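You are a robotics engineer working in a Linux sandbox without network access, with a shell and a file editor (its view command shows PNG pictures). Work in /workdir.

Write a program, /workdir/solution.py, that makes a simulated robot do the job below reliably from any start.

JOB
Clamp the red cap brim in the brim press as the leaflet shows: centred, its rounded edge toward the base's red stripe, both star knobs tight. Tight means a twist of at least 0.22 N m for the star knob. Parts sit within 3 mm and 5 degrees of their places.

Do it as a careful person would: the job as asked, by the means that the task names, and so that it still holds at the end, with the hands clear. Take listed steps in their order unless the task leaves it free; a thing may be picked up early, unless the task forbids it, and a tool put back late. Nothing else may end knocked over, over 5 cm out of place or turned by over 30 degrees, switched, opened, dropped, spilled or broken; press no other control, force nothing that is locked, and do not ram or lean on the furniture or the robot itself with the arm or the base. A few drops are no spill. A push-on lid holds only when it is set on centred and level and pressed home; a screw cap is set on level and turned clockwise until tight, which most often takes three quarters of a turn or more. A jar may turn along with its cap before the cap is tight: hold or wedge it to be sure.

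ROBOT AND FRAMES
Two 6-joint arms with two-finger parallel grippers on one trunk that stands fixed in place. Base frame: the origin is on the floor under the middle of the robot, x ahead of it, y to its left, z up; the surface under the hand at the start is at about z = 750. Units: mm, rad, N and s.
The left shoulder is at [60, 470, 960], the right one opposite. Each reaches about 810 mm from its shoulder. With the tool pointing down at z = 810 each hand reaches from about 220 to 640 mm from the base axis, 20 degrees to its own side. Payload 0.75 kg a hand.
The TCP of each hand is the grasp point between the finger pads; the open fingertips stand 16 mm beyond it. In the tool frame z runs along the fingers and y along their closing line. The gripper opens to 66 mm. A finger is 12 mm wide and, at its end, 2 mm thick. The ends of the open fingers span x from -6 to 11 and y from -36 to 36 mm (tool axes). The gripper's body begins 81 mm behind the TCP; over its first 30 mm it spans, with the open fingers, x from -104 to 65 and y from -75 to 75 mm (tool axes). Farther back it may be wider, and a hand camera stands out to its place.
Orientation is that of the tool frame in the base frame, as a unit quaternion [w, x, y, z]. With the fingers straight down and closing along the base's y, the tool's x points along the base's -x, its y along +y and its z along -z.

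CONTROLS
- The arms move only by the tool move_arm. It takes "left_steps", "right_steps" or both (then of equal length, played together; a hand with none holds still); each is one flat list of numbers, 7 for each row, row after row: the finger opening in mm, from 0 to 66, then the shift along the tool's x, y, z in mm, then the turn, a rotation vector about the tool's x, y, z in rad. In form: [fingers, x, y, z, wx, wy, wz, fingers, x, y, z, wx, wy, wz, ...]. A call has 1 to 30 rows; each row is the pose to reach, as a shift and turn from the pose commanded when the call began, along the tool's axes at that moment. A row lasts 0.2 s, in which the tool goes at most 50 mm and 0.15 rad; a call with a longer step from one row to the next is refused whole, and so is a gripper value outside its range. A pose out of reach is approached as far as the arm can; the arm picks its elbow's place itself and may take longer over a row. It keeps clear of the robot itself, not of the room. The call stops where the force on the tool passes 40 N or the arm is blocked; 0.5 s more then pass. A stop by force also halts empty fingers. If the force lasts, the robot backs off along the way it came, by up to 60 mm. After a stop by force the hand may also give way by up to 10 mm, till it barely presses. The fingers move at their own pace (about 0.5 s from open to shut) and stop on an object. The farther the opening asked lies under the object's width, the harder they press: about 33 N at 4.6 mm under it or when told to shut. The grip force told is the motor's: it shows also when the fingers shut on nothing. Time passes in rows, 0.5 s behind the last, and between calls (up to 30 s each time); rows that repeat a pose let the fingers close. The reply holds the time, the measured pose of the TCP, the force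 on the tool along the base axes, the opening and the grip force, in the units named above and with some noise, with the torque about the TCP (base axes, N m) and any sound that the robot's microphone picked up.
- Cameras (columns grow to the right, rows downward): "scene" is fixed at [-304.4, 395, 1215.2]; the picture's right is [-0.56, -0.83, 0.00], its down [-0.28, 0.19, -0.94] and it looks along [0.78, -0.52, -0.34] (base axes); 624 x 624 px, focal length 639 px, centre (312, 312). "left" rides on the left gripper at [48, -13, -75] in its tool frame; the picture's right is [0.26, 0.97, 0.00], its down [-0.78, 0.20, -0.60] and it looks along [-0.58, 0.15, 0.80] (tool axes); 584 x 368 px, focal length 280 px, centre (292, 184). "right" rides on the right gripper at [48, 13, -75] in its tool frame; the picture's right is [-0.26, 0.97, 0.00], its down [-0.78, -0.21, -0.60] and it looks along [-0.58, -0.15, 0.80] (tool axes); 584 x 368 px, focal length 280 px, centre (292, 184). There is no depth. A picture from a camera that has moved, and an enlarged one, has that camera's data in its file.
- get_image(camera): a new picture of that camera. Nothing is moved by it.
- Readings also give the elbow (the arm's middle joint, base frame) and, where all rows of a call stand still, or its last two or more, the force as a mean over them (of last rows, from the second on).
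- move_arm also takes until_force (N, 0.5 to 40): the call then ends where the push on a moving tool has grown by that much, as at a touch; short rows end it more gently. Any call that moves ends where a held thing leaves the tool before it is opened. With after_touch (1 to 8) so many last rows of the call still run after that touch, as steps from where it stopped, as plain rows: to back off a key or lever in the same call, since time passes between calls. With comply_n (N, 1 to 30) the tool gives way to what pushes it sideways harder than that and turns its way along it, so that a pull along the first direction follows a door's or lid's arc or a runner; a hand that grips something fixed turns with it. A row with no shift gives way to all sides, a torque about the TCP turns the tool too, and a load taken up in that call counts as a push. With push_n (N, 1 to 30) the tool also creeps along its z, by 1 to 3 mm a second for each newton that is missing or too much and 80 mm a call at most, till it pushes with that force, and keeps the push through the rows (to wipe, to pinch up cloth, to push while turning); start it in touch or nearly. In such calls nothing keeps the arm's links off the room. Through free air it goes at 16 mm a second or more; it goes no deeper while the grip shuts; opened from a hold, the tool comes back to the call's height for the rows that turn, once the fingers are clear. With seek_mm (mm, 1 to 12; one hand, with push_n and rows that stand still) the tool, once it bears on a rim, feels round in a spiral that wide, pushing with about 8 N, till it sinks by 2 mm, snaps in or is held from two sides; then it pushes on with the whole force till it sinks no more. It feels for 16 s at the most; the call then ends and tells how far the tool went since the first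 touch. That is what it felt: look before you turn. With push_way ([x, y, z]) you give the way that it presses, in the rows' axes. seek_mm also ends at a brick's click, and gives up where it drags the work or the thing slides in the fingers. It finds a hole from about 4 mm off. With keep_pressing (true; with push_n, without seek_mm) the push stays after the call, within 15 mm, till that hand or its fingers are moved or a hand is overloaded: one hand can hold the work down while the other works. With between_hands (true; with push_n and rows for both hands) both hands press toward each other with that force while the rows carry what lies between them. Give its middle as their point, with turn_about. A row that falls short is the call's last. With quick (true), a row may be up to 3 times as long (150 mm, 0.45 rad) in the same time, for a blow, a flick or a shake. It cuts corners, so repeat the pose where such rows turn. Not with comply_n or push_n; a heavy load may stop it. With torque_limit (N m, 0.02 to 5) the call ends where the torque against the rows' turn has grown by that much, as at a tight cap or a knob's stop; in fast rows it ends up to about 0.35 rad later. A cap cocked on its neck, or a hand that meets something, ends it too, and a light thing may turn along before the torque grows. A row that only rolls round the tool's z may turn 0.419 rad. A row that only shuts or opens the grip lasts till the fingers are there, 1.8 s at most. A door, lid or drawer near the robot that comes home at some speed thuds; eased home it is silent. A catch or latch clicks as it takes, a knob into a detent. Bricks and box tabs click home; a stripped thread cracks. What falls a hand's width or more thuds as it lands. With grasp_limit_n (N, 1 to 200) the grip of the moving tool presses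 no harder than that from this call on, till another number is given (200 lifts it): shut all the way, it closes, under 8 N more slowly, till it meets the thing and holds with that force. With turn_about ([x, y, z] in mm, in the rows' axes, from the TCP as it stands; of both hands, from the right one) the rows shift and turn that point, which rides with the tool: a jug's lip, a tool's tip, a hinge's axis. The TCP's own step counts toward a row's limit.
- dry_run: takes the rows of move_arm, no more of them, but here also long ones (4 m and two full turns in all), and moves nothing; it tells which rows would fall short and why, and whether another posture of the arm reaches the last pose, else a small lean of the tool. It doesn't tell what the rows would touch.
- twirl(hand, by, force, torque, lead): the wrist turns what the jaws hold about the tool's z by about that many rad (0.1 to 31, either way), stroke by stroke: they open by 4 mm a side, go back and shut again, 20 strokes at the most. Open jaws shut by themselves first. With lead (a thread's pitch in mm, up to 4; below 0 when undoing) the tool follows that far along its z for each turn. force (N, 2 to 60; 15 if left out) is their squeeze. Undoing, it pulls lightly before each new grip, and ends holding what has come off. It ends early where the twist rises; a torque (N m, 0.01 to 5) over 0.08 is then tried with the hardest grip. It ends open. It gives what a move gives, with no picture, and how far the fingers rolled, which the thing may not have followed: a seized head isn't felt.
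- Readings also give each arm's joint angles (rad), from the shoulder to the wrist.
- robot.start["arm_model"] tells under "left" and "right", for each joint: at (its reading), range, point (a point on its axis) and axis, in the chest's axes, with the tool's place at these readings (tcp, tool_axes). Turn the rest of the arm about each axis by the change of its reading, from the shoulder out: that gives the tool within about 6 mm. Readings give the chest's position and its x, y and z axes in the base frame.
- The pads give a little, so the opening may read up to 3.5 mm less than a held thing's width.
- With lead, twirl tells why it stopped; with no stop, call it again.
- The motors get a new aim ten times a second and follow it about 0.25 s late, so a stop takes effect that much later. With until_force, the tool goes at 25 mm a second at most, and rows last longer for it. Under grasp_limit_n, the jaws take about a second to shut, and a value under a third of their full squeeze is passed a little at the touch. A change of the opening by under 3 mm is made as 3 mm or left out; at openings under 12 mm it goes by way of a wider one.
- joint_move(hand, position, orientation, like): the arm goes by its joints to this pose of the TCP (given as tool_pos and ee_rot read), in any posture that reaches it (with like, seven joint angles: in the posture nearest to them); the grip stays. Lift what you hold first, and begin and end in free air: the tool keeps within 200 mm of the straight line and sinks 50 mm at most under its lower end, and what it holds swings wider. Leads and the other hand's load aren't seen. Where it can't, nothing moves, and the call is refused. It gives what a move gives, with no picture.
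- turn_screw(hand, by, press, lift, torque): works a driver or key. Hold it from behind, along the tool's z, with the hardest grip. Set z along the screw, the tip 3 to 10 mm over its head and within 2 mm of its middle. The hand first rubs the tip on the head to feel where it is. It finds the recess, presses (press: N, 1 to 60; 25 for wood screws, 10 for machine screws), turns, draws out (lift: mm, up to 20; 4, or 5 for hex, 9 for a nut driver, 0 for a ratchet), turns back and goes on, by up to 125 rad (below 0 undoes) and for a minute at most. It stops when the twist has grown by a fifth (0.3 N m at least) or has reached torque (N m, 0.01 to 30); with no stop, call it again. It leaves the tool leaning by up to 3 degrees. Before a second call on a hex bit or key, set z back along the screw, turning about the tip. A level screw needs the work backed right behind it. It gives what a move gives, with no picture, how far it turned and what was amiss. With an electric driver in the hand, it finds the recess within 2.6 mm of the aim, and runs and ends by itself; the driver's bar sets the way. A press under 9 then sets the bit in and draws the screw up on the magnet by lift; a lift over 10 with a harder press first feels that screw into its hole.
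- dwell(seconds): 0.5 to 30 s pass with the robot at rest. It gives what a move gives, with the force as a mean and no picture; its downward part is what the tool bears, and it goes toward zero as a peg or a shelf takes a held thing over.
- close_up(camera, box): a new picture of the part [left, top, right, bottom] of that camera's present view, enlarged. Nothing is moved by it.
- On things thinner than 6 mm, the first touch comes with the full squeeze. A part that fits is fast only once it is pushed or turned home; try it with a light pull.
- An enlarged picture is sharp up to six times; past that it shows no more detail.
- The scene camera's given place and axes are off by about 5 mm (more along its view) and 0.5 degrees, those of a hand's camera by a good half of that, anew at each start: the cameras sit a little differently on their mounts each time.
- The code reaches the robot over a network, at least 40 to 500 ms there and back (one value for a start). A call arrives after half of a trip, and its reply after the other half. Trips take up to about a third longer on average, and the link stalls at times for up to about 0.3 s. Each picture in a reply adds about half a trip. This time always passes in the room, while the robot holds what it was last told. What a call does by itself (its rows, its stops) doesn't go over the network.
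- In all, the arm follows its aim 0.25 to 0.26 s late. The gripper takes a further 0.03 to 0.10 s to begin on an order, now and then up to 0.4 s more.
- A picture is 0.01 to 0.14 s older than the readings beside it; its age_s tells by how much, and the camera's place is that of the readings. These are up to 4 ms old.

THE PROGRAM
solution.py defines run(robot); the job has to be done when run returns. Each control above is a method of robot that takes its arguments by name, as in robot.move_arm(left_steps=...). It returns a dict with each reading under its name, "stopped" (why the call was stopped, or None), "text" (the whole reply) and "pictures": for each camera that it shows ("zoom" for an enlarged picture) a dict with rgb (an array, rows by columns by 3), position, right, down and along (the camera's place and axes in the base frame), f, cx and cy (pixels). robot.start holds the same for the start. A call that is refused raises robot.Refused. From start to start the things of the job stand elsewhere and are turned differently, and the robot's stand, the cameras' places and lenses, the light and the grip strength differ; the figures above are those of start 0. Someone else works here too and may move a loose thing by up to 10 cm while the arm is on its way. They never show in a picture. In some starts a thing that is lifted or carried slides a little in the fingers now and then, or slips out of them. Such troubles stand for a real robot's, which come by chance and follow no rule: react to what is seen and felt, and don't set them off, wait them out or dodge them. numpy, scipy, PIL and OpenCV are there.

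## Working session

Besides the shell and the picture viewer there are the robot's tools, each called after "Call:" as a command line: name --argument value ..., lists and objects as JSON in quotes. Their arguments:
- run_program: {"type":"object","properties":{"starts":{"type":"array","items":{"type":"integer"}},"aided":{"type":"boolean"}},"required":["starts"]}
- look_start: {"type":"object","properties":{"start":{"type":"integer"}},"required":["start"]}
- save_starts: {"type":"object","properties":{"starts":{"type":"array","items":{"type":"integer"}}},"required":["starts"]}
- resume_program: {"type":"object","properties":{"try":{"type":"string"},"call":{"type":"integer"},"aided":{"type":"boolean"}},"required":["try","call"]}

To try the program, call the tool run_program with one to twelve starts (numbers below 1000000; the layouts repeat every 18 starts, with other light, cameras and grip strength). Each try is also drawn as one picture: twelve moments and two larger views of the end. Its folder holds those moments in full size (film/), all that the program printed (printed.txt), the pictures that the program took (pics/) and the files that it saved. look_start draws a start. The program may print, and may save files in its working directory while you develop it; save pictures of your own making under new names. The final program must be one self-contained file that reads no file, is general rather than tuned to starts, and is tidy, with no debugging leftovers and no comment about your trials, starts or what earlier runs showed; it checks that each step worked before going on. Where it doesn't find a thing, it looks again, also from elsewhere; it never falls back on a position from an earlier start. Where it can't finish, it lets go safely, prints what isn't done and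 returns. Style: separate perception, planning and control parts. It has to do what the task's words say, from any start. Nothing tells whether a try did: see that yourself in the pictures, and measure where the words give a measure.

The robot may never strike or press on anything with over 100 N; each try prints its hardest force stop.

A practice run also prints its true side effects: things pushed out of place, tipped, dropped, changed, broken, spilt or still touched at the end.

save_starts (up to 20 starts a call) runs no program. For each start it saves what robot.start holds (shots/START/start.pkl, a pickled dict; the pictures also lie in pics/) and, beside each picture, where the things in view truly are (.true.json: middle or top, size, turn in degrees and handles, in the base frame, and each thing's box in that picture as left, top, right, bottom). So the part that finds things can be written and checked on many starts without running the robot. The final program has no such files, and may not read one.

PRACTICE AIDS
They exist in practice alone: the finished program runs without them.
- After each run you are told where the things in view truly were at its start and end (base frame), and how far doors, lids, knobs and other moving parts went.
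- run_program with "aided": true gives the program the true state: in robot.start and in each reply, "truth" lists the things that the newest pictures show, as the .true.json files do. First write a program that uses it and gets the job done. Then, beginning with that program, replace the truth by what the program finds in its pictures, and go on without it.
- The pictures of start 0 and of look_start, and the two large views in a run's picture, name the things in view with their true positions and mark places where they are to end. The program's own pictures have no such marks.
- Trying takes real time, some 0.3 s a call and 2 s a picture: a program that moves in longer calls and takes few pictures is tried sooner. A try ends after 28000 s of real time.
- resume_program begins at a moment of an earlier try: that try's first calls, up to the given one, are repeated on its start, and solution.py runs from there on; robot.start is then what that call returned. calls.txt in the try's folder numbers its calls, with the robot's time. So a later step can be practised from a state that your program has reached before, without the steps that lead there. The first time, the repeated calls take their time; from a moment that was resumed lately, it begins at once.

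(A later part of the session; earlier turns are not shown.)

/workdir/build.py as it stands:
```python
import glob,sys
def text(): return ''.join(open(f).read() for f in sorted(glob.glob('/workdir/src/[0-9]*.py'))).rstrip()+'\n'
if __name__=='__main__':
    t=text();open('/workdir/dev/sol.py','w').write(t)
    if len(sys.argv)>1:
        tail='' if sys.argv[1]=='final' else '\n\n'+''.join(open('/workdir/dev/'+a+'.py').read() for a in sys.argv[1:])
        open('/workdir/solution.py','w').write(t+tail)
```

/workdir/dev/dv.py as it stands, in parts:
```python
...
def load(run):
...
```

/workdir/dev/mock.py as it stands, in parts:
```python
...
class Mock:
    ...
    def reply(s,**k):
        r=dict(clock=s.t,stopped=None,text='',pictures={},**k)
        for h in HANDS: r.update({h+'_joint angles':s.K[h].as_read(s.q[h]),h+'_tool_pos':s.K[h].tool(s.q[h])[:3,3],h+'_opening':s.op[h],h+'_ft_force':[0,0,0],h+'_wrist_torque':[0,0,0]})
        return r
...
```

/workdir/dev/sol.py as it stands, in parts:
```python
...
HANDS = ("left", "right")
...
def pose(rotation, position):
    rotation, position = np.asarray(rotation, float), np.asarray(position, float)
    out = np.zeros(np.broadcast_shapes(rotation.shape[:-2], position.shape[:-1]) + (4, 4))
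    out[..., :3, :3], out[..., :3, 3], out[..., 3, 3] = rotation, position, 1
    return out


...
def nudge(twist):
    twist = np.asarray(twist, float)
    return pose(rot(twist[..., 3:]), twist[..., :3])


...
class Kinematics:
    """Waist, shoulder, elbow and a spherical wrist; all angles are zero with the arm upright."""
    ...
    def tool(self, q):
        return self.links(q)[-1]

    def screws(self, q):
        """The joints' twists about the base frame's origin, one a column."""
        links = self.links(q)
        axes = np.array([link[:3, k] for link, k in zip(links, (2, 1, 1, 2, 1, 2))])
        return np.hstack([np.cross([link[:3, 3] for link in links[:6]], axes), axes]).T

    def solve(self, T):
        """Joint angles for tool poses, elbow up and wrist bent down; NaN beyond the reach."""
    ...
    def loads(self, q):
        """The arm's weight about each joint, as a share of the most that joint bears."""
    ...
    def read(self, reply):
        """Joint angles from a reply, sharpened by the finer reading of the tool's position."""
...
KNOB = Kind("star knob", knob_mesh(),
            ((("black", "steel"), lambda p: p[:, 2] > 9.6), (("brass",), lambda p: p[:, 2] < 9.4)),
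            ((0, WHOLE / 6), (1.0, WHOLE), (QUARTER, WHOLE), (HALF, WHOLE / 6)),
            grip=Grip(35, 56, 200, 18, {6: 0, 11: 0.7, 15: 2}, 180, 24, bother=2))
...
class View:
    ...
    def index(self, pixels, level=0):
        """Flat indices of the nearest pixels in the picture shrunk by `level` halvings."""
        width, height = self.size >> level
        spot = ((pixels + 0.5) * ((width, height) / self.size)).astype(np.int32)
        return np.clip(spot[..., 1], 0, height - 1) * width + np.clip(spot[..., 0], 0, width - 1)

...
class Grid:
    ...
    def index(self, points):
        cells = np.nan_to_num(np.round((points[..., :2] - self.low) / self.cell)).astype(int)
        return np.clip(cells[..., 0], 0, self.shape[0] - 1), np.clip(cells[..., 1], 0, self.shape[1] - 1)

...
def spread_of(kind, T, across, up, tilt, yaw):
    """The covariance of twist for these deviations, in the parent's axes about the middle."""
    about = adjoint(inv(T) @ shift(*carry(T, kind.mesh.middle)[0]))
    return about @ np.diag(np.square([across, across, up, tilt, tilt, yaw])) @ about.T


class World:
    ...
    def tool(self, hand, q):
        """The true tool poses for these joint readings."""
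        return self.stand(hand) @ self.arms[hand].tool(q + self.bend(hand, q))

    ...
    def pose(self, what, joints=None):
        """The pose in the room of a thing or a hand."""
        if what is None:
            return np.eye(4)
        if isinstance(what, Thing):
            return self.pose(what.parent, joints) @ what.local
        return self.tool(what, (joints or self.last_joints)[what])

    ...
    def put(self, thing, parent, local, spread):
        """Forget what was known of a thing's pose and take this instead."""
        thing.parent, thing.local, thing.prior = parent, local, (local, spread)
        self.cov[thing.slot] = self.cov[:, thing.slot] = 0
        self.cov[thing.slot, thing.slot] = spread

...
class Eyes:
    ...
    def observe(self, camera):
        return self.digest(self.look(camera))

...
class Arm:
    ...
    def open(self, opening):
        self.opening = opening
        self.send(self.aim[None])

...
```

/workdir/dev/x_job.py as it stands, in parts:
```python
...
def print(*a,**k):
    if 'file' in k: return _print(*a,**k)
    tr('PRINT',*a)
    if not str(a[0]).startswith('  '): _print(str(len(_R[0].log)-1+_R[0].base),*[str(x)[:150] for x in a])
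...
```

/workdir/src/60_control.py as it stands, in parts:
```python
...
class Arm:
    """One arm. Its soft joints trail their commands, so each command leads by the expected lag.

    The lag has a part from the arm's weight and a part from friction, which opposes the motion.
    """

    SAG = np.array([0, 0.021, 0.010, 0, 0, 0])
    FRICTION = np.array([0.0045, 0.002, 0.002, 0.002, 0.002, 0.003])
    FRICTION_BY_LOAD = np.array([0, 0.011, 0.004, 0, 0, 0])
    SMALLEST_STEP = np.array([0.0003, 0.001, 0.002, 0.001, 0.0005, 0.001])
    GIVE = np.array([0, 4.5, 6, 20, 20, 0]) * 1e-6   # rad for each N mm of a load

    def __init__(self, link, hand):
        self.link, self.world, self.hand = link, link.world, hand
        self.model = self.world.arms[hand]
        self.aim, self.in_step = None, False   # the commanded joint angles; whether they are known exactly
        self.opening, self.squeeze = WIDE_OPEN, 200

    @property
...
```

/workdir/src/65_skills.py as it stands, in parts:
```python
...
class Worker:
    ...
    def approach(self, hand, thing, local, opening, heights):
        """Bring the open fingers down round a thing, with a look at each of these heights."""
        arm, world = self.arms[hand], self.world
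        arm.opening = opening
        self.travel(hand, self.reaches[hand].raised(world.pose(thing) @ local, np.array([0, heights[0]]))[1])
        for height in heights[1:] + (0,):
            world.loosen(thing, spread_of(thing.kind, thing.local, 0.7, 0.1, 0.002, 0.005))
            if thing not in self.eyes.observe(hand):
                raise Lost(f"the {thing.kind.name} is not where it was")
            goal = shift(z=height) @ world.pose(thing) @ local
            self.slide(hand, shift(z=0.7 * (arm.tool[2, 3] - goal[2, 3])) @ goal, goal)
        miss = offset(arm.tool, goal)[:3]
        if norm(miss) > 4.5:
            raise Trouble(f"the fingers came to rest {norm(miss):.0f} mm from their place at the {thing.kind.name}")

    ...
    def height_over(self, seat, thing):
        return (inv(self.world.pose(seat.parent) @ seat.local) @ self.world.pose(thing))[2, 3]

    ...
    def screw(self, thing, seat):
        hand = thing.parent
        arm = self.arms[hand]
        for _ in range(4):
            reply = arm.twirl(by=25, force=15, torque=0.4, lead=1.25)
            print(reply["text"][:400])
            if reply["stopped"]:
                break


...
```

Call:
run_program --starts '[36,49]' --aided true

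```text
start 36: the program ran to its end; ended at 466 s after 235 calls; force stops 0; side effects: star knob0 is still touched; picture: runs/016_start36/film.png
truly, at the start (base frame, mm): press base middle [319.0, 32.0, 796.0], turned 8.0 degrees; lower mould middle [274.0, 193.0, 783.0], turned -143.0 degrees; cap brim middle [418.0, 207.0, 788.0], turned -90.0 degrees; upper mould middle [365.0, -345.0, 780.0], turned 0.0 degrees; stop sleeve middle [449.0, -298.0, 785.0], turned -87.0 degrees; washer middle [345.0, -225.0, 769.0], turned -90.0 degrees; stop sleeve middle [472.0, -241.0, 785.0], turned 0.0 degrees; washer middle [345.0, -280.0, 769.0], turned -90.0 degrees; star knob middle [404.0, -281.0, 771.0], turned -77.0 degrees; star knob middle [252.0, -187.0, 763.0], turned 0.0 degrees; clamp board middle [365.0, -285.0, 761.0], turned -90.0 degrees; brim board middle [358.0, 207.0, 777.0], turned -90.0 degrees; brim press leaflet middle [694.0, -10.0, 883.0], turned -78.0 degrees; cap brush middle [459.0, -478.0, 766.0], turned -62.0 degrees
truly, at the end (base frame, mm): press base middle [349.0, -56.0, 796.0], turned -27.0 degrees; lower mould middle [349.0, -56.0, 789.0], turned 153.0 degrees; cap brim middle [350.0, -52.0, 798.0], turned -27.0 degrees; upper mould middle [349.0, -55.0, 810.0], turned -27.0 degrees; stop sleeve middle [450.0, -105.0, 791.0], turned -159.0 degrees; washer middle [249.0, -5.0, 833.0], turned 40.0 degrees; stop sleeve middle [249.0, -5.0, 791.0], turned 16.0 degrees; washer middle [449.0, -106.0, 833.0], turned -104.0 degrees; star knob middle [449.0, -103.0, 876.0], turned -55.0 degrees; star knob middle [252.0, -187.0, 763.0], turned 0.0 degrees; clamp board middle [363.0, -286.0, 761.0], turned -90.0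 degrees; brim press leaflet middle [694.0, -10.0, 883.0], turned -78.0 degrees; box lid middle [513.0, 458.0, 850.0], turned -88.0 degrees; brim board middle [358.0, 207.0, 777.0], turned -90.0 degrees; baseball cap middle [544.0, 454.0, 824.0], its own corners [[415.0, 534.0, 788.0], [415.0, 391.0, 777.0], [623.0, 380.0, 810.0], [620.0, 516.0, 832.0]], 71% lying open; baseball cap middle [522.0, 464.0, 799.0], its own corners [[373.0, 530.0, 765.0], [383.0, 380.0, 763.0], [593.0, 388.0, 765.0], [650.0, 557.0, 812.0]], 68% lying open
truly, parts that move: lint roller roll turns from 0 (shut) to 360 (open) degrees: 0 at the start, 0 to 0 on the way, 0 at the end
235 the star knob catches on its way down
own
    raise Trouble(f"the {thing.kind.name} catches on its way down")
<run_path>.Trouble: the star knob catches on its way down

start 49: the program ran to its end; ended at 123 s after 42 calls; force stops 0; side effects: none; picture: runs/016_start49/film.png
truly, at the start (base frame, mm): press base middle [390.0, 3.0, 796.0], turned 164.0 degrees; lower mould middle [308.0, 183.0, 783.0], turned 19.0 degrees; cap brim middle [452.0, 229.0, 788.0], turned -80.0 degrees; upper mould middle [396.0, -280.0, 780.0], turned 4.0 degrees; stop sleeve middle [571.0, -287.0, 777.0], turned 63.0 degrees; washer middle [368.0, -162.0, 769.0], turned -86.0 degrees; stop sleeve middle [257.0, -180.0, 785.0], turned 60.0 degrees; washer middle [372.0, -216.0, 769.0], turned -86.0 degrees; star knob middle [419.0, -148.0, 771.0], turned 82.0 degrees; star knob middle [478.0, -205.0, 772.0], turned 70.0 degrees; brim board middle [393.0, 219.0, 777.0], turned -80.0 degrees; clamp board middle [392.0, -220.0, 761.0], turned -86.0 degrees; brim press leaflet middle [733.0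, 97.0, 883.0], turned -78.0 degrees
truly, at the end (base frame, mm): press base middle [390.0, 3.0, 796.0], turned 164.0 degrees; lower mould middle [308.0, 183.0, 783.0], turned 19.0 degrees; cap brim middle [452.0, 229.0, 788.0], turned -80.0 degrees; upper mould middle [396.0, -280.0, 780.0], turned 4.0 degrees; stop sleeve middle [571.0, -287.0, 777.0], turned 63.0 degrees; washer middle [368.0, -162.0, 769.0], turned -86.0 degrees; stop sleeve middle [257.0, -180.0, 785.0], turned 60.0 degrees; washer middle [372.0, -216.0, 769.0], turned -86.0 degrees; star knob middle [419.0, -148.0, 771.0], turned 82.0 degrees; star knob middle [478.0, -205.0, 772.0], turned 70.0 degrees; clamp board middle [392.0, -220.0, 761.0], turned -86.0 degrees; brim press leaflet middle [733.0, 97.0, 883.0], turned -78.0 degrees; brim board middle [393.0, 219.0, 777.0], turned -80.0 degrees; cap brush middle [509.0, -428.0, 766.0], turned -62.0 degrees; lint roller roll middle [522.0, -607.0, 776.0], turned to 0.0 degrees (shut 0.0, open 360.0)
truly, parts that move: lint roller roll turns from 0 (shut) to 360 (open) degrees: 0 at the start, 0 to 0 on the way, 0 at the end
42 the press base is not where it was
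877, in approach
    raise Lost(f"the {thing.kind.name} is not where it was")
<run_path>.Lost: the press base is not where it was
```

```bash
cd /workdir; cat runs/016_start36/trace.txt | sed -n '19,400p' | grep -v "^ *File\|^    " | cut -c1-130 | sed 's/  at /@/; s/ miss / m/; s/  */ /g' | head -250
```

```text
[40 96s] cand press base 50@[312, 31, 797] 43@[336, 34, 798]
[40 96s] cand brim 95@[420, 208, 789]
[40 96s] cand lower mould 93@[274, 195, 784] 43@[412, -346, 777]
[40 96s] cand upper mould 68@[362, -346, 780] 36@[383, -357, 774]
[40 96s] cand star knob 93@[402, -283, 772] 80@[250, -188, 764] 22@[144, -433, 768]
[40 96s] cand sleeve 91@[447, -300, 786] 91@[471, -243, 787] 40@[151, 530, 763]
[40 96s] cand washer 83@[343, -281, 770] 78@[343, -226, 770] 46@[470, -243, 768]
[40 96s] PLACE_BASE
[40 96s] DRAG press base right 112.0 [37.0, -139.0]
[41 126s] @left [ 301.2 438.1 1111.2] m[ 1.2 -1.9 1.2] tilt 0 F [5.1, -1.9, 3.9] op 66.1
[42 131s] @right [427.9 49. 912. ] m[-1.5 1.1 -4.5] tilt 23 F [-6.8, -13.9, -1.4] op 36.1
[43 131s] see right 43 pres83 leaf88 B100 brim100
[44 134s] @right [428.1 47.5 866.3] m[-1. -0.1 -0.2] tilt 23 F [0.7, 2.8, 3.0] op 36.1
[45 134s] see right 45 pres81 leaf100 B99 brim100
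[46 137s] @right [428.6 47.1 796.9] m[-0.2 -0.3 0.3] tilt 23 F [0.8, 2.4, 1.9] op 36.1
[46 137s] SHUT 200
[48 143s] @right [433.8 -76.5 782.6] m[-35.5 28.2 -13.2] tilt 21 F [-0.8, 14.2, -6.5] op 7.6
[49 146s] @right [440. -97.4 782.3] m[-35.2 29.6 -13.4] tilt 21 F [-4.7, 12.9, -2.4] op 7.6
[50 147s] OPEN 36.0
[52 151s] @right [ 439. -101. 858.8] m[-4.6 0.9 -3.8] tilt 21 F [-0.8, -1.0, -4.2] op 36.5
[53 155s] @right [378.8 -49.9 917. ] m[-1.2 -0.8 -3. ] tilt 28 F [-6.9, -6.0, -0.7] op 66.1
[55 157s] @right [309.6 10.6 917. ] m[-0.4 -0.3 -2.9] tilt 28 F [6.5, 8.8, -1.5] op 66.1
[56 157s] see right 54 pres70 B100 wash90
[56 157s] see right 56 pres66 B100 B100 brim100 star95
[56 157s] FILL lower mould
[56 157s] TAKE left lower mould 
[57 163s] @right [ 301.5 -439.2 1110.3] m[1.8 1.2 0.5] tilt 0 F [4.8, 2.4, 3.2] op 66.1
[58 166s] @left [276.4 194.4 881.6] m[ 2.4 -0.3 -0.6] tilt 7 F [0.5, -1.0, 3.3] op 66.1
[59 166s] see left 59 B99 lowe89 brim97
[60 168s] @left [274.7 195.5 832.6] m[-0.2 0.1 0.4] tilt 7 F [0.1, -0.1, 3.2] op 66.1
[61 168s] see left 61 B100 lowe93 brim100
[62 171s] @left [274.7 195.2 792.3] m[-0.4 -0.3 0. ] tilt 7 F [1.5, -0.1, 2.6] op 66.1
[62 171s] SHUT 200
[64 174s] @left [272.6 196.7 839.3] m[-2.1 1.1 -2.9] tilt 7 F [-0.3, 0.1, -6.5] op 45.6
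[65 174s] see left 65 B98 lowe97 brim100
[65 174s] SET_DOWN lower mould lower mould
[66 179s] @left [350.6 -53.9 825.8] m[ 0.4 -0.1 -1.5] tilt 8 F [-0.3, -0.6, 0.7] op 45.6
[67 179s] see left 67 pres87 leaf99 B100 B92 lowe100
[68 182s] @left [350.1 -53.5 800.1] m[-0.4 0.2 1.4] tilt 8 F [1.5, -2.7, 3.5] op 45.6
[69 182s] see left 69 pres83 leaf100 lowe95
[69 182s] LET_GO lower mould lower mould
[69 182s] OPEN 62
[71 187s] @left [350.4 -51.3 842. ] m[-0.1 2.5 -3.4] tilt 8 F [1.0, -0.4, -3.1] op 62.3
[72 187s] see left 72 pres84 leaf95 B100 B96 lowe98
[72 187s] PRINT mlower mould [0.4 0.1 0.5] [-0.2 -0.3 -0.3]
[72 187s] FILL brim
[72 187s] TAKE left brim 
[73 191s] @left [415.3 209.1 905.2] m[ 1.9 2. -0.4] tilt 14 F [6.5, -5.1, -0.7] op 66.1
[74 191s] see left 74 pres56 leaf81 B94 B98 uppe78 lowe94 brim100 slee100 slee90 star100 wash71
[75 194s] @left [414.5 207.7 854.3] m[ 0.9 1.3 -1.2] tilt 14 F [1.2, 0.3, 2.6] op 66.1
[76 194s] see left 76 pres58 leaf82 B97 B98 uppe74 lowe82 brim100 slee87 slee93 star95
[77 196s] @left [413.6 207.5 816.1] m[0.1 0.6 0.7] tilt 14 F [1.5, 0.2, 2.6] op 66.1
[77 196s] SHUT 5
[79 200s] @left [411.7 207.7 862. ] m[-1.5 0.9 -3.5] tilt 14 F [0.0, 0.3, -4.5] op 57.8
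[80 200s] see left 80 pres53 leaf87 B98 B100 uppe76 lowe95 brim99 slee91 slee97 star100
[80 200s] SET_DOWN brim brim
[81 204s] @left [350.2 -54.8 850.4] m[-1.1 -0.4 -2.7] tilt 14 F [1.1, -1.4, 1.5] op 57.8
[82 204s] see left 82 pres95 leaf78 B100 B94 brim99 wash68
[83 207s] @left [350.7 -54.5 825. ] m[-1.2 -0.4 1.5] tilt 14 F [-1.5, 2.0, 6.9] op 57.8
[84 207s] see left 84 pres80 leaf91 B100 B95 brim97
[84 207s] LET_GO brim brim
[84 207s] OPEN 66.0
[86 212s] @left [350.6 -53.3 865.2] m[-0.2 1.2 -4.9] tilt 14 F [-0.2, -1.0, -4.5] op 66.1
[87 212s] see left 87 pres77 leaf85 B100 B100 lowe50 brim84 wash55
[87 212s] PRINT mbrim [-1.8 -1.4 2. ] [-0.1 -0.8 -0.2]
[87 212s] FILL sleeve
[87 212s] TAKE right sleeve 
[88 217s] @left [ 300.6 438.7 1110.8] m[ 0.7 -1.7 0.6] tilt 0 F [5.0, -2.3, 2.9] op 66.1
[89 221s] @right [ 445. -300.4 895.4] m[-2.2 -0.8 -1.3] tilt 1 F [-6.7, -3.5, 0.1] op 39.9
[90 221s] see right 90 pres72 leaf96 B96 B72 uppe89 brim100 slee100 slee98 star74 wash88
[91 223s] @right [ 447.3 -299.4 846.5] m[ 0.3 -0.3 -0.5] tilt 0 F [1.2, 0.0, 2.2] op 39.9
[92 223s] see right 92 pres67 leaf100 B100 uppe83 brim100 slee98 slee91 star78 wash72
[93 226s] @right [ 447.9 -298.8 807.8] m[0.9 0.4 0.7] tilt 0 F [0.2, 1.0, 2.0] op 39.9
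[93 226s] SHUT 200
[95 230s] @right [ 447.1 -299.1 854.1] m[-1.3 -0.3 -3.1] tilt 1 F [-0.8, 0.1, -4.1] op 18.2
[96 230s] see right 96 pres78 leaf100 B100 uppe68 slee100 slee96 star82 wash67
[96 230s] SET_DOWN sleeve sleeve
[97 234s] @right [ 451.6 -102.2 914.6] m[-0.9 -0.3 -1.8] tilt 1 F [-2.3, -2.8, 1.5] op 18.2
[98 234s] see right 98 pres66 leaf100 B100 B100 lowe100 brim100 slee92 slee100
[99 238s] @right [ 452.8 -101.7 883.8] m[0.5 0.2 0.7] tilt 1 F [1.8, 2.0, 2.6] op 18.2
[100 238s] see right 100 pres64 leaf100 B98 lowe100 brim100 slee85 slee100
[101 241s] @right [ 452.7 -101.9 815.3] m[ 0.3 0.2 -0.6] tilt 1 F [1.5, 1.3, 2.5] op 18.2
[101 241s] LET_GO sleeve sleeve
[101 241s] OPEN 36
[103 244s] @right [ 452.2 -103.1 857.3] m[-0.5 -0.9 -2.6] tilt 1 F [-1.0, 0.0, -3.9] op 36.1
[104 244s] see right 104 pres73 leaf100 B99 lowe100 brim96 slee92 slee100
[104 244s] PRINT msleeve [0.1 0.3 1.5] [ 0.3 -0.7 0.2]
[104 244s] FILL sleeve
[104 244s] TAKE right sleeve 
[105 248s] @right [ 469.3 -243.5 887.8] m[-1.6 -0.9 -9.4] tilt 1 F [5.1, 3.6, -1.0] op 40.3
[106 248s] see right 106 pres74 leaf100 B100 uppe97 lowe92 slee86 slee100
[107 251s] @right [ 470.9 -240.9 847.5] m[0.5 1. 0.8] tilt 0 F [0.1, 0.6, 2.8] op 40.3
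[108 251s] see right 108 pres68 leaf100 B98 uppe88 slee85 slee97
[109 253s] @right [ 471.3 -241. 807.1] m[0.9 0.9 0.2] tilt 0 F [0.3, 1.2, 3.1] op 40.3
[109 253s] SHUT 200
[111 257s] @right [ 470.3 -242.5 853.6] m[-1.2 -1.4 -3.3] tilt 1 F [-0.2, 0.6, -4.4] op 18.2
[112 257s] see right 112 pres69 leaf100 B100 uppe90 slee90 slee98
[112 257s] SET_DOWN sleeve sleeve
[113 261s] @right [247.3 -2.3 917.3] m[-3.2 2.3 -0.1] tilt 0 F [1.0, 0.7, 2.2] op 18.2
[114 261s] see right 114 pres72 B79 lowe68 brim95 slee96 slee90
[115 264s] @right [251.4 -3.6 882.3] m[ 1.3 0.6 -0.9] tilt 0 F [0.4, -0.4, 2.8] op 18.2
[116 264s] see right 116 pres75 B73 lowe75 brim100 slee98 slee88
[117 267s] @right [250.3 -4.7 815.7] m[ 0.3 -0.4 0.1] tilt 2 F [1.7, 1.3, 2.4] op 18.2
[117 267s] LET_GO sleeve sleeve
[117 267s] OPEN 36
[119 270s] @right [249.4 -6.4 855.6] m[-0.9 -1.2 -2.8] tilt 1 F [0.2, 0.0, -3.6] op 36.1
[120 270s] see right 120 pres90 leaf100 B71 lowe91 brim88 slee100 slee94
[120 270s] PRINT msleeve [0.2 0. 1.6] [ 0.3 -0.1 -0.2]
[120 270s] FILL upper mould
[120 270s] TAKE right upper mould 
[121 274s] @right [ 365.9 -345.2 892. ] m[ 0. 0.6 -1.4] tilt 0 F [2.0, 0.5, 1.4] op 60.0
[122 274s] see right 122 leaf100 B100 uppe93 star76 wash86
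[123 278s] @right [ 366.1 -345.2 843.3] m[-0.1 0.6 -0.1] tilt 0 F [-0.3, 1.1, 3.5] op 60.0
[124 278s] see right 124 leaf100 B100 uppe93 wash89
[125 280s] @right [ 366.6 -345.9 804.6] m[ 0.2 -0. 1.2] tilt 0 F [1.2, 0.9, 2.2] op 60.0
[125 280s] SHUT 200
[127 284s] @right [ 364.5 -346.8 850.5] m[-2.4 -0.4 -3.6] tilt 1 F [-0.9, -0.1, -6.4] op 39.5
[128 284s] see right 128 B100 uppe100 star97 wash90
[128 284s] SET_DOWN upper mould upper mould
[129 288s] @right [352.1 -54. 884.5] m[-0.9 1.5 -0.3] tilt 0 F [1.7, 1.3, 1.2] op 39.5
[130 288s] see right 130 leaf100 B100 uppe93 brim100 star93
[131 291s] @right [353.4 -52.7 859.3] m[0. 2.8 8.5] tilt 1 F [0.5, 0.2, 13.2] op 39.5
[132 291s] see right 132 leaf100 B99 uppe97 brim93 star90
[133 294s] @right [353. -54.9 879.4] m[-0.2 -2.4 -4.8] tilt 1 F [-0.7, 0.0, -6.2] op 39.5
[134 294s] see right 134 leaf100 B100 uppe93 brim85 star95
[135 297s] @right [353.9 -55.5 850.9] m[0.7 0.1 0.4] tilt 0 F [-0.5, 1.4, 2.1] op 39.5
[136 297s] see right 136 leaf100 B100 uppe96 brim100 star87
[137 300s] @right [353.6 -55.3 836.9] m[1.1 0.1 0.7] tilt 0 F [1.7, 1.1, 1.2] op 39.5
[137 300s] LET_GO upper mould upper mould
[137 300s] OPEN 56
[139 302s] @right [351.9 -56.9 876.6] m[-1.6 -1.1 -3.5] tilt 0 F [-0.1, -0.2, -4.8] op 56.2
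[140 302s] see right 140 pres78 leaf100 B100 uppe99 brim95 star92
[140 302s] PRINT mupper mould [0.5 0.5 0.1] [-0.1 0.4 0. ]
[140 302s] FILL washer
[140 302s] TAKE right washer 
[141 307s] @right [ 346.5 -277.9 870.7] m[ 1.4 0.7 -0.6] tilt 1 F [6.0, 4.2, -1.8] op 42.6
[142 307s] see right 142 pres84 leaf100 B99 uppe97 slee100 star95 star91 wash87
[143 310s] @right [ 345. -278.8 822.5] m[-0.3 -0.1 1.2] tilt 1 F [0.4, 0.8, 2.2] op 42.6
[144 310s] see right 144 pres78 leaf100 B99 slee100 star93 star100 wash86
[145 312s] @right [ 345.7 -278.1 782.4] m[0.7 0.5 1.2] tilt 1 F [2.2, 0.0, 3.4] op 42.6
[145 312s] SHUT 200
[147 316s] @right [ 343.4 -279.4 830.3] m[-1.6 -0.7 -1.6] tilt 2 F [-0.4, 0.3, -4.1] op 22.4
[148 316s] see right 148 leaf100 B96 star87 wash71
[148 316s] SET_DOWN washer washer
[149 320s] @right [ 451.7 -102.4 876.9] m[-2.9 -2.2 -5.1] tilt 2 F [-9.2, -8.5, -0.5] op 22.4
[150 320s] see right 150 pres79 leaf92 B100 uppe100 wash77
[151 323s] @right [ 454.2 -100.7 848.4] m[-0.1 -0.6 0. ] tilt 1 F [0.7, 1.3, 3.5] op 22.4
[152 323s] see right 152 pres80 leaf100 B100 uppe98 wash87
[152 323s] LET_GO washer washer
[152 323s] OPEN 40
[154 327s] @right [ 454.7 -102. 888. ] m[ 0.2 -1.4 -4.5] tilt 2 F [0.5, 0.3, -4.2] op 40.7
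[155 327s] see right 155 pres72 leaf100 B98 uppe94 wash86
[155 327s] PRINT mwasher [-0.4 -0.4 1.1] [-0.6 3.7 0.3]
[155 327s] FILL washer
[155 327s] TAKE right washer 
[156 330s] @right [ 346.6 -222.6 870.6] m[ 1.7 0.8 -0.9] tilt 1 F [5.4, 4.3, -2.1] op 40.7
[157 330s] see right 157 pres71 leaf91 B100 B100 uppe98 lowe87 slee88 star78 star96 wash72 wash90
[158 334s] @right [ 345.4 -223.1 822.6] m[1.4 0.4 0.9] tilt 1 F [0.8, 1.0, 3.2] op 40.7
[159 334s] see right 159 pres78 leaf100 B98 uppe98 lowe95 slee75 star76 star81 wash82
[160 336s] @right [ 344.5 -222.7 782. ] m[0.6 0.6 0.3] tilt 1 F [1.2, 1.2, 2.5] op 40.7
[160 336s] SHUT 200
[162 340s] @right [ 341.2 -224.7 828.6] m[-2.1 -1.1 -2.8] tilt 0 F [-0.6, 0.5, -4.0] op 22.4
[163 340s] see right 163 pres75 B97 uppe100 lowe91 slee76 star73 star43 wash85
[163 340s] SET_DOWN washer washer
[164 344s] @right [246. -4.9 881. ] m[-3.9 -1.7 -2.9] tilt 1 F [-2.4, -6.7, -0.2] op 22.4
[165 344s] see right 165 pres96 B58 uppe83 lowe92 brim90 wash79
[166 347s] @right [251.3 -1.5 849.7] m[0.9 0.9 0.2] tilt 1 F [0.0, 0.6, 2.8] op 22.0
[167 347s] see right 167 pres95 B58 uppe89 lowe95 brim88 wash93
[167 347s] LET_GO washer washer
[167 347s] OPEN 40
[169 350s] @right [250.1 -2.9 890.4] m[-0.5 -1. -3. ] tilt 2 F [-0.6, -0.8, -3.8] op 40.3
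[170 350s] see right 170 pres93 B77 uppe65 lowe94 brim95 wash92
[170 350s] PRINT mwasher [ 0.2 -0.1 1.3] [-4.6 4.1 -0.2]
[170 350s] TAKE right washer 
[171 354s] @right [251.6 -5.1 938.5] m[-0.4 -0.5 -1.4] tilt 1 F [0.5, -0.1, -3.4] op 42.9
[172 354s] see right 172 pres73 leaf100 B62 B95 uppe76 lowe60 brim91 star92 star97 wash98
[173 357s] @right [252.3 -3.4 890.3] m[0.5 0.8 0.1] tilt 1 F [0.5, 1.7, 3.1] op 42.9
[174 357s] see right 174 pres76 leaf99 B75 B96 uppe74 lowe68 brim100 star100 wash97
[175 360s] @right [251.5 -2.8 849.7] m[-0.3 1.5 -0.3] tilt 1 F [-0.3, 1.8, 3.2] op 42.9
[175 360s] SHUT 200
[177 363s] @right [252.6 -5.4 895.5] m[-0.5 -1.4 -3.5] tilt 0 F [-0.6, -0.3, -4.7] op 22.0
[178 363s] see right 178 pres76 leaf100 B57 B100 uppe87 lowe65 brim92 star97 wash78
[178 363s] SET_DOWN washer washer
[179 367s] @right [252.2 -3.5 885.5] m[ 1.7 -0.1 0.4] tilt 5 F [1.4, 1.6, 2.8] op 22.0
[180 367s] see right 180 pres85 B56 uppe82 lowe90 brim97 wash80
[181 370s] @right [250.4 -2.8 851.8] m[0.6 0.4 0.6] tilt 5 F [0.7, 1.1, 2.6] op 22.0
[182 370s] see right 182 pres78 B58 uppe90 lowe95 brim97 slee100 wash95
[182 370s] LET_GO washer washer
[182 370s] OPEN 40
[184 374s] @right [248.9 -4. 890.6] m[-0.4 -0.9 -3.8] tilt 4 F [-0.4, 0.4, -4.4] op 39.9
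[185 374s] see right 185 pres89 B74 uppe76 lowe92 brim82 wash97
[185 374s] PRINT mwasher [-0.3 0.9 0.1] [-2.9 3.5 0.1]
[185 374s] TAKE left washer 
[186 379s] @right [ 300.8 -438.8 1110.3] m[0.7 1.3 0.1] tilt 0 F [4.2, 0.8, 3.2] op 39.9
[187 385s] @left [245.7 -3.9 937.3] m[-1.9 1. -1.6] tilt 5 F [-3.9, 9.0, -1.1] op 42.6
[188 385s] see left 188 B96 uppe97 star94 wash77
[189 388s] @left [248.5 -5.3 888. ] m[ 1.2 -0.1 -0.3] tilt 4 F [0.3, -1.8, 1.9] op 42.6
[190 388s] see left 190 pres92 B100 uppe94 brim100 star96 wash76
[191 390s] @left [248. -5.6 848.7] m[ 1.3 -0.3 1. ] tilt 3 F [0.1, -1.9, 4.1] op 42.6
[191 390s] SHUT 200
[193 394s] @left [247.2 -4.3 895.2] m[-1.1 1.4 -3.5] tilt 3 F [2.0, -0.2, -3.8] op 22.0
[194 394s] see left 194 pres92 B95 uppe41 brim100 star95 wash62
[194 394s] SET_DOWN washer washer
[195 399s] @left [250.1 -5.2 885.8] m[1.1 0.9 0.1] tilt 1 F [-0.1, 0.7, 1.1] op 22.0
[196 399s] see left 196 pres94 B82 uppe24 brim97 star94 wash73
[197 402s] @left [249. -4.8 853.7] m[ 0.2 -0.3 1.4] tilt 3 F [1.3, -2.1, 2.9] op 22.0
[198 402s] see left 198 pres90 B98 uppe65 brim93 slee90 star96 wash86
[198 402s] LET_GO washer washer
[198 402s] OPEN 40
[200 406s] @left [248.5 -3.5 893.5] m[-0.4 0.4 -3.1] tilt 2 F [0.8, 0.5, -3.7] op 40.3
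[201 406s] see left 201 pres92 B78 uppe74 brim100 star95 wash82
[201 406s] PRINT mwasher [-0.1 0.1 -0.9] [-0.2 1. -0.2]
[201 406s] FILL star knob
[201 406s] TAKE right star knob 
[202 412s] @left [ 301.1 438. 1109.4] m[ 1. -2.3 -0.8] tilt 0 F [5.1, -0.5, 4.0] op 40.3
[203 415s] @right [ 402.1 -281.6 872.1] m[ 0.1 0.1 -0.2] tilt 1 F [1.2, -0.5, 2.6] op 55.9
[204 415s] see right 204 pres76 leaf100 B85 star89
[205 418s] @right [ 401.1 -281.9 822. ] m[ 0.1 0.4 -0.3] tilt 1 F [2.0, 0.4, 3.8] op 55.9
[206 418s] see right 206 leaf100 B94 star94
[207 420s] @right [ 401.1 -282.4 782.8] m[ 0. -0.3 0.4] tilt 1 F [0.6, -0.2, 3.1] op 55.9
[207 420s] SHUT 200
[209 424s] @right [ 397.6 -283.2 828.8] m[-2.9 -0.6 -3.3] tilt 2 F [-0.7, -0.4, -4.0] op 34.6
[210 424s] see right 210 B100 star100
[210 424s] SET_DOWN star knob star knob
[211 428s] @right [ 447.5 -102. 886.8] m[-3.8 0.5 -4. ] tilt 3 F [-8.8, -8.3, -0.8] op 34.6
[212 428s] see right 212 pres76 leaf100 B91 uppe84 star100 wash47
[213 432s] @right [ 452. -102.5 866.3] m[ 0.6 -0.4 4.4] tilt 2 F [1.7, 1.5, 12.1] op 34.6
[214 432s] see right 214 pres75 leaf100 B90 uppe94 star96
[215 435s] @right [ 451.2 -103.8 887.4] m[-0.7 -1.5 -3.8] tilt 3 F [0.2, -0.2, -3.9] op 34.6
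[216 435s] see right 216 pres14 leaf100 B89 uppe1 brim0 star97 wash13
[217 439s] @right [ 452.1 -101.5 867.2] m[0.1 0.4 4.8] tilt 4 F [4.7, 5.1, 11.3] op 34.6
[218 439s] see right 218 pres13 leaf100 B94 uppe0 star93
[219 441s] @right [ 452.3 -101.4 888.6] m[-0. 0.1 -3. ] tilt 5 F [-1.5, 0.9, -3.9] op 34.6
[220 441s] see right 220 pres9 leaf100 B96 uppe5 brim0 star96 wash19
[221 444s] @right [ 452.4 -101.1 866.7] m[0.4 0.8 4.1] tilt 5 F [2.3, 3.6, 10.9] op 34.6
[222 444s] see right 222 pres6 leaf100 B98 uppe0 star89
[223 447s] @right [ 451.6 -103.1 887.4] m[-1. -2. -4.1] tilt 5 F [-0.5, 0.1, -3.5] op 34.6
[224 447s] see right 224 pres13 leaf100 B98 uppe0 brim0 star99 wash20
[225 451s] @right [ 452.7 -101.4 866.6] m[0.8 0.5 4. ] tilt 5 F [5.6, 4.7, 10.7] op 34.6
[226 451s] see right 226 pres6 leaf100 B99 uppe0 star87
[227 454s] @right [ 452.1 -102.6 887.1] m[-0.8 -1. -4.2] tilt 5 F [0.7, -0.4, -4.3] op 34.6
[228 454s] see right 228 pres11 leaf100 B99 uppe0 brim0 star97 wash25
[229 457s] @right [ 452.6 -101.7 866.3] m[0.8 0.2 3.7] tilt 4 F [4.2, 3.6, 11.3] op 34.6
[230 457s] see right 230 pres11 leaf100 B99 uppe0 star94
[231 460s] @right [ 451.4 -102.4 886.9] m[-1.2 -0.6 -4.6] tilt 5 F [-0.2, 0.0, -4.3] op 34.6
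[232 460s] see right 232 pres10 leaf100 B99 uppe0 brim0 star96 wash20
[233 463s] @right [ 451.3 -101.8 866.1] m[-0.6 0.2 3.6] tilt 5 F [3.9, 4.5, 10.7] op 34.6
[234 463s] see right 234 pres11 leaf100 B100 uppe1 star89
[235 466s] @right [ 450.7 -103.7 886.2] m[-0.8 -1.9 -5.2] tilt 5 F [0.0, -0.6, -4.4] op 34.6
[235 466s] PRINT the star knob catches on its way down
```

```bash
cd /workdir; cat > dev/ob.py <<'E'
import sys,glob,cv2,numpy as np
run=glob.glob('/workdir/runs/'+sys.argv[1])[0];ims=[]
for n in sys.argv[2:]:
    im=cv2.imread(f'{run}/obs_{n.split(":")[0]}.jpg')
    if ':' in n:
        x,y,s=map(int,n.split(':')[1].split(','));w,h=584//s,368//s;x=min(max(x-w//2,0),584-w);y=min(max(y-h//2,0),368-h);im=cv2.resize(im[y:y+h,x:x+w],(584,368),interpolation=cv2.INTER_CUBIC)
    ims.append(cv2.resize(im,(584,368)))
c=2 if len(ims)<5 else 3
while len(ims)%c: ims.append(0*ims[0])
cv2.imwrite('/workdir/v/a.png',np.vstack([np.hstack(ims[i:i+c]) for i in range(0,len(ims),c)]))
E
cp runs/016_start49/obs_42.jpg runs/016_start36/obs_942.jpg; python dev/ob.py 016_start36 212 214 216 218 87 942; grep -v "  at" runs/016_start49/trace.txt | head -12 | cut -c1-150
```

```text
[40 90s] cand press base 61@[389, 5, 792] 21@[279, 37, 794]
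[40 90s] cand brim 89@[448, 236, 788]
[40 90s] cand lower mould 95@[303, 187, 784] 53@[441, -269, 775]
[40 90s] cand upper mould 84@[393, -279, 776] 54@[425, -276, 775]
[40 90s] cand star knob 78@[416, -146, 770] 77@[475, -204, 772] 16@[150, -479, 765]
[40 90s] cand sleeve 94@[253, -179, 786] 88@[568, -285, 777] 37@[186, 418, 756]
[40 90s] cand washer 99@[364, -160, 770] 98@[368, -215, 770] 63@[251, -178, 760]
[40 90s] PLACE_BASE
[40 90s] DRAG press base left  -112.0 [-42.0, -42.0]
[42 123s] see left 42 leaf100 B83 uppe77 star94
[42 123s] PRINT the press base is not where it was
[42 123s] Traceback (most recent call last):
```

View /workdir/v/a.png

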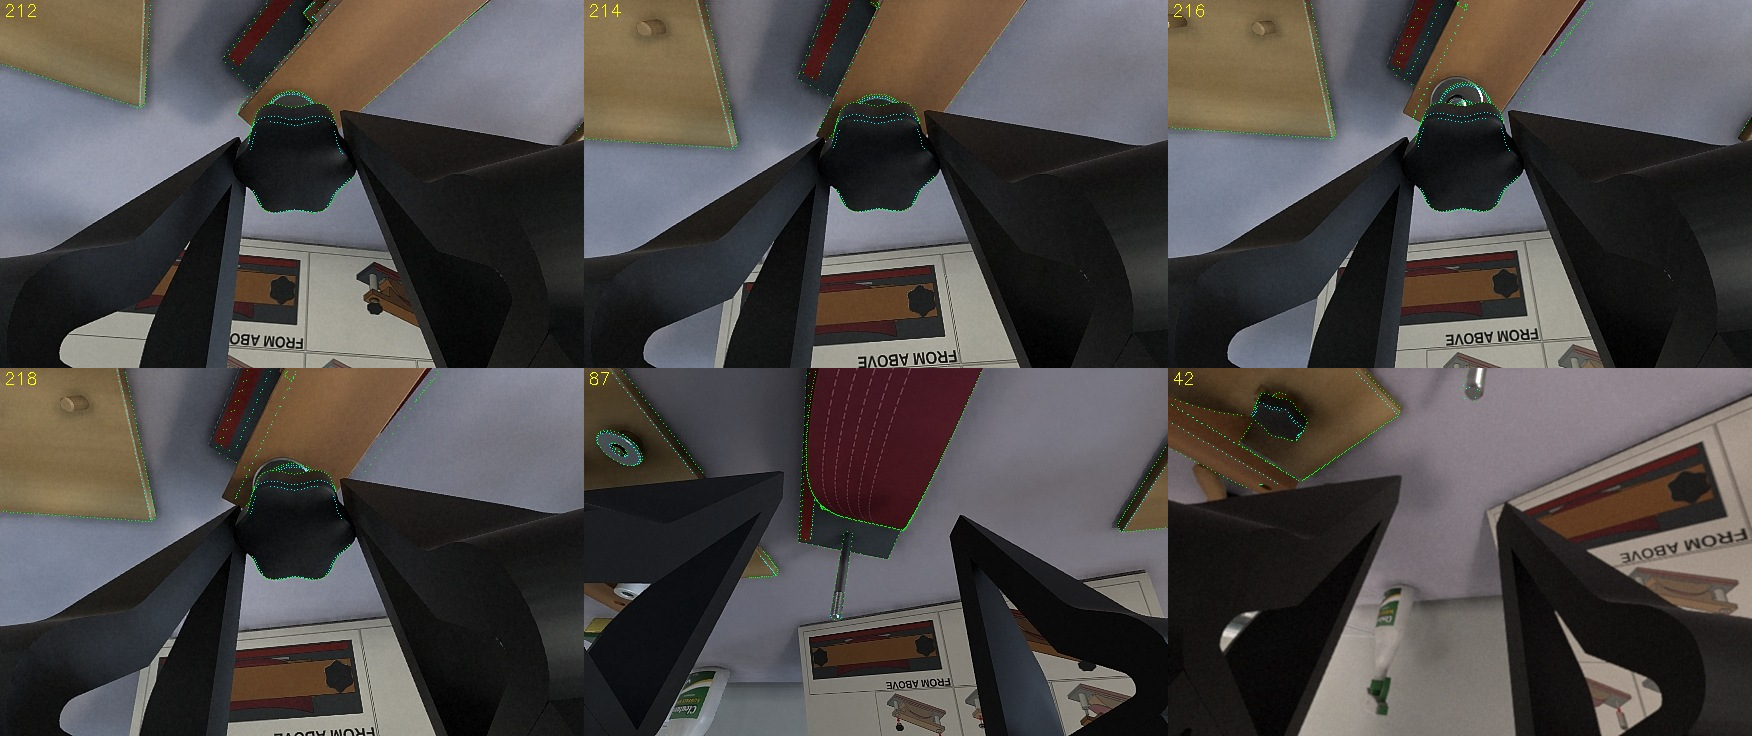

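```bash
cd /workdir/dev; python - <<'E'
from dv import *
log=load('016_start36')
for i in (56,72,140,201,210,212,214,216,218,234):
    print(i,[(t['name'][:9],t['centre'],t['yaw'],t['tilt']) for t in log[i][2].get('truth',[]) if t['name'] in('press base',) or (t['name']=='star knob' and t['centre'][2]>800)])
for i in(213,215,217): print(log[i][2]['text'][:330].replace('\n',' '))
print([ (i,t['centre']) for i in (56,72,140,201) for t in log[i][2].get('truth',[]) if t['name']=='clamp board'])
E
```

```text
56 [('press bas', [351.0, -54.0, 796.0], -25.0, 0)]
72 [('press bas', [351.0, -54.0, 796.0], -25.0, 0)]
140 [('press bas', [351.0, -54.0, 796.0], -25.0, 0)]
201 [('press bas', [351.0, -54.0, 796.0], -25.0, 0)]
210 [('press bas', [351.0, -54.0, 796.0], -25.0, 0), ('star knob', [399.0, -283.0, 817.0], -76.0, 1)]
212 [('press bas', [351.0, -54.0, 796.0], -25.0, 0), ('star knob', [448.0, -102.0, 876.0], -40.0, 2)]
214 [('press bas', [351.0, -54.0, 796.0], -25.0, 0), ('star knob', [452.0, -102.0, 855.0], -55.0, 0)]
216 [('press bas', [349.0, -56.0, 796.0], -27.0, 0), ('star knob', [451.0, -103.0, 876.0], -55.0, 1)]
218 [('press bas', [349.0, -56.0, 796.0], -27.0, 0), ('star knob', [452.0, -101.0, 856.0], -55.0, 1)]
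234 [('press bas', [349.0, -56.0, 796.0], -27.0, 0), ('star knob', [450.0, -101.0, 856.0], -55.0, 1)]
clock: 432.0 left_tool_pos: [300.2, 439.9, 1106.3] left_ee_rot: [-0.02, -0.005, 1.0, 0.01] left_ft_force: [2.2, -0.1, 0.5] left_wrist_torque: [-0.02, 0.01, -0.03] left_opening: 40.3 left_finger_force: 0.0 left_joint angles: [0.136, -0.347, 0.0, 1.772, -0.014, 1.759, 0.141] left_elbow: [14.1, 476.1, 1262.0] right_tool_pos: [450.8
clock: 434.9 left_tool_pos: [300.1, 440.0, 1106.4] left_ee_rot: [-0.02, -0.005, 1.0, 0.01] left_ft_force: [3.0, -0.4, -0.2] left_wrist_torque: [-0.05, -0.06, -0.04] left_opening: 40.3 left_finger_force: 0.2 left_joint angles: [0.136, -0.347, 0.0, 1.773, -0.014, 1.759, 0.141] left_elbow: [14.1, 476.1, 1262.0] right_tool_pos: [450
clock: 438.6 left_tool_pos: [300.0, 440.2, 1106.3] left_ee_rot: [-0.02, -0.005, 1.0, 0.01] left_ft_force: [-0.1, -0.5, -0.4] left_wrist_torque: [-0.03, -0.07, -0.02] left_opening: 40.3 left_finger_force: 0.1 left_joint angles: [0.134, -0.347, 0.0, 1.773, -0.014, 1.759, 0.141] left_elbow: [14.1, 476.1, 1262.0] right_tool_pos: [45
[(56, [365.0, -285.0, 761.0]), (72, [365.0, -285.0, 761.0]), (140, [365.0, -285.0, 761.0]), (201, [363.0, -286.0, 761.0])]
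```

```bash
cd /workdir/dev; cat > w4.py <<'E'
from dv import *
D=[]
for run in sum([glob.glob('/workdir/runs/'+a) for a in sys.argv[1:]],[]):
    log=pickle.load(open(run+'/log.pkl','rb'))
    if 'arm_model' not in log[0][2]: continue
    K={h:Kinematics(log[0][2],h) for h in HANDS};aim={};q0={}
    for n,(name,k,r,_) in enumerate(log):
        if 'refused' in r: continue
        if name=='joint_move':
            h=k['hand'];aim[h]=K[h].solve(pose(Rotation.from_quat(np.roll(k['orientation'],-1)).as_matrix(),k['position']))
        elif name=='move_arm':
            h='left' if 'left_steps' in k else 'right';R=np.reshape(k[h+'_steps'],(-1,7));q=K[h].read(r)
            if aim.get(h) is None: continue
            Q=K[h].solve(K[h].tool(aim[h])@nudge(R[:,1:]));aim[h]=None if r['stopped'] or 'push_n' in k else Q[-1]
            if len(Q)>4 and aim[h] is not None and abs(r[h+'_ft_force'][2])<9:
                d=Q[-1]-Q[-4];op=r[h+'_opening'];w=0 if R[-1,0] else 1.6 if 44<op<47 else 1.2 if 38<op<41 else 0
                if R[-1,0] or op>10: 
                    s=K[h].screws(q);lev=s[2]+np.cross(s[3:].T,K[h].tool(q)[:3,3])[:,2]
                    D.append((Q[-1]-q,d,K[h].loads(q),lev*w,q-q0[h],int(run.split('start')[1])))
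        elif name=='twirl': aim[k['hand']]=None
        if 'left_opening' in r: q0={h:K[h].read(r) for h in HANDS}
lag,d,L,P,tot,st=[np.array(a) for a in zip(*D)];print(len(D))
for j in range(6):
    ok=(np.abs(d[:,j])>.006)&(np.abs(tot[:,j])>.01);w=np.sign(d[ok,j]);A=np.c_[w,w*np.abs(L[ok,j]),-L[ok,j],P[ok,j]*1e-3];y=lag[ok,j];W=np.ones(len(y))
    for _ in range(5):
        c=np.linalg.lstsq(A*W[:,None],y*W,rcond=None)[0];e=y-A@c;W=1/np.sqrt(1+(e/(2*np.median(np.abs(e))))**2)
    print(j,ok.sum(),'fric,byload,sag,give',c*1000,'rms %.2f'%(1483*np.median(np.abs(e))),'L',np.percentile(L[ok,j],[5,95]),'dn %.2f up %.2f'%(1483*np.median(np.abs(e[w>0])),1483*np.median(np.abs(e[w<0]))))
E
python w4.py '01[456]_*'
```

```text
202
0 127 fric,byload,sag,give [4.93 0.   0.   0.  ] rms 2.59 L [0. 0.] dn 2.96 up 2.28
1 179 fric,byload,sag,give [ 5.93  7.74 23.72  5.92] rms 3.15 L [0.31 1.01] dn 3.64 up 3.00
2 184 fric,byload,sag,give [ 6.72  1.18 10.7   6.24] rms 4.60 L [0.64 0.93] dn 3.78 up 6.81
3 136 fric,byload,sag,give [  2.96  -3.66  10.26 142.91] rms 2.57 L [-0.36  0.3 ] dn 2.66 up 2.49
4 192 fric,byload,sag,give [  1.64  -3.47  13.11 -83.4 ] rms 3.98 L [-0.28  0.3 ] dn 3.74 up 4.37
5 153 fric,byload,sag,give [ 7.59  0.    0.   -0.  ] rms 3.69 L [0. 0.] dn 3.75 up 3.67
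```

```bash
cd /workdir && python - <<'E'
p='src/60_control.py';s=open(p).read()
old=s[s.index("    SAG = np.array"):s.index("    SMALLEST_STEP")]
s=s.replace(old,'''    SAG = np.array([0, 0.023, 0.011, 0.004, 0.005, 0])
    FRICTION = np.array([0.0047, 0.005, 0.004, 0.002, 0.002, 0.005])
    FRICTION_BY_LOAD = np.array([0, 0.009, 0.003, 0, 0, 0])
''').replace("np.array([0, 4.5, 6, 20, 20, 0])","np.array([0, 5.5, 6, 20, 20, 0])")
open(p,'w').write(s)
p='src/65_skills.py';s=open(p).read()
s=s.replace('''            self.eyes.observe(hand)
            if self.height_over(seat, thing) < max((seat.entry + inside) / 2 + 1, 2.5):
''','''            self.eyes.observe(hand)
            if thing.kind is KNOB and seat.parent:
                return
            if self.height_over(seat, thing) < max((seat.entry + inside) / 2 + 1, 2.5):
''').replace('''            print(reply["text"][:400])
            if reply["stopped"]:
                break
''','''            print("  ", reply["text"][reply["text"].index("chest axes"):], {k: v for k, v in reply.items() if k[:5] in ("right", "stopp")})
            self.world.put(thing, seat.parent, seat.local, spread_of(KNOB, seat.local, 1, 4, 0.03, 0.4))
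            self.eyes.observe(hand)
            print("  ", thing.local[:3, 3])
        thing.parent = hand
''').replace("by=25,","by=12,")
open(p,'w').write(s)
E
python build.py log x_job; ls runs/016_start36/ck*; echo /workdir/runs/016_start36/ck_201_fillstar.pkl > dev/resume.txt; sed -n 200,202p runs/016_start36/calls.txt
```

```text
runs/016_start36/ck_104_fillsleeve.pkl
runs/016_start36/ck_120_fillupper.pkl
runs/016_start36/ck_140_fillwasher.pkl
runs/016_start36/ck_155_fillwasher.pkl
runs/016_start36/ck_201_fillstar.pkl
runs/016_start36/ck_40_place_base.pkl
runs/016_start36/ck_56_filllower.pkl
runs/016_start36/ck_72_fillbrim.pkl
runs/016_start36/ck_87_fillsleeve.pkl
200 406.4 s move_arm
201 406.6 s get_image
202 411.7 s move_arm
```

Call:
resume_program --try "016_start36" --call 201 --aided true

```text
start 36: the program ran to its end; ended at 535 s after 24 calls; force stops 0; side effects: none; picture: runs/017_start36/film.png
truly, at the start (base frame, mm): press base middle [319.0, 32.0, 796.0], turned 8.0 degrees; lower mould middle [274.0, 193.0, 783.0], turned -143.0 degrees; cap brim middle [418.0, 207.0, 788.0], turned -90.0 degrees; upper mould middle [365.0, -345.0, 780.0], turned 0.0 degrees; stop sleeve middle [449.0, -298.0, 785.0], turned -87.0 degrees; washer middle [345.0, -225.0, 769.0], turned -90.0 degrees; stop sleeve middle [472.0, -241.0, 785.0], turned 0.0 degrees; washer middle [345.0, -280.0, 769.0], turned -90.0 degrees; star knob middle [404.0, -281.0, 771.0], turned -77.0 degrees; star knob middle [252.0, -187.0, 763.0], turned 0.0 degrees; clamp board middle [365.0, -285.0, 761.0], turned -90.0 degrees; brim board middle [358.0, 207.0, 777.0], turned -90.0 degrees; brim press leaflet middle [694.0, -10.0, 883.0], turned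 -78.0 degrees; cap brush middle [459.0, -478.0, 766.0], turned -62.0 degrees
truly, at the end (base frame, mm): press base middle [351.0, -54.0, 796.0], turned -25.0 degrees; lower mould middle [351.0, -54.0, 789.0], turned 154.0 degrees; cap brim middle [352.0, -50.0, 798.0], turned -25.0 degrees; upper mould middle [350.0, -53.0, 810.0], turned -25.0 degrees; stop sleeve middle [452.0, -102.0, 791.0], turned -158.0 degrees; washer middle [249.0, -6.0, 833.0], turned 42.0 degrees; stop sleeve middle [250.0, -6.0, 791.0], turned 17.0 degrees; washer middle [451.0, -102.0, 833.0], turned -102.0 degrees; star knob middle [452.0, -102.0, 854.0], turned 173.0 degrees; star knob middle [252.0, -187.0, 763.0], turned 0.0 degrees; clamp board middle [363.0, -286.0, 761.0], turned -90.0 degrees; brim press leaflet middle [694.0, -10.0, 883.0], turned -78.0 degrees; box lid middle [513.0, 458.0, 850.0], turned -88.0 degrees; brim board middle [358.0, 207.0, 777.0], turned -90.0 degrees; baseball cap middle [544.0, 454.0, 824.0], its own corners [[415.0, 534.0, 788.0], [415.0, 391.0, 777.0], [623.0, 380.0, 810.0], [620.0, 516.0, 832.0]], 71% lying open; baseball cap middle [522.0, 464.0, 799.0], its own corners [[373.0, 530.0, 765.0], [383.0, 380.0, 763.0], [593.0, 388.0, 765.0], [650.0, 557.0, 812.0]], 68% lying open
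truly, parts that move: lint roller roll turns from 0 (shut) to 360 (open) degrees: 0 at the start, 0 to 0 on the way, 0 at the end
225 the star knob is not where it was let go
ill
    raise Lost(f"the {thing.kind.name} is not where it was let go")
<run_path>.Lost: the star knob is not where it was let go
```

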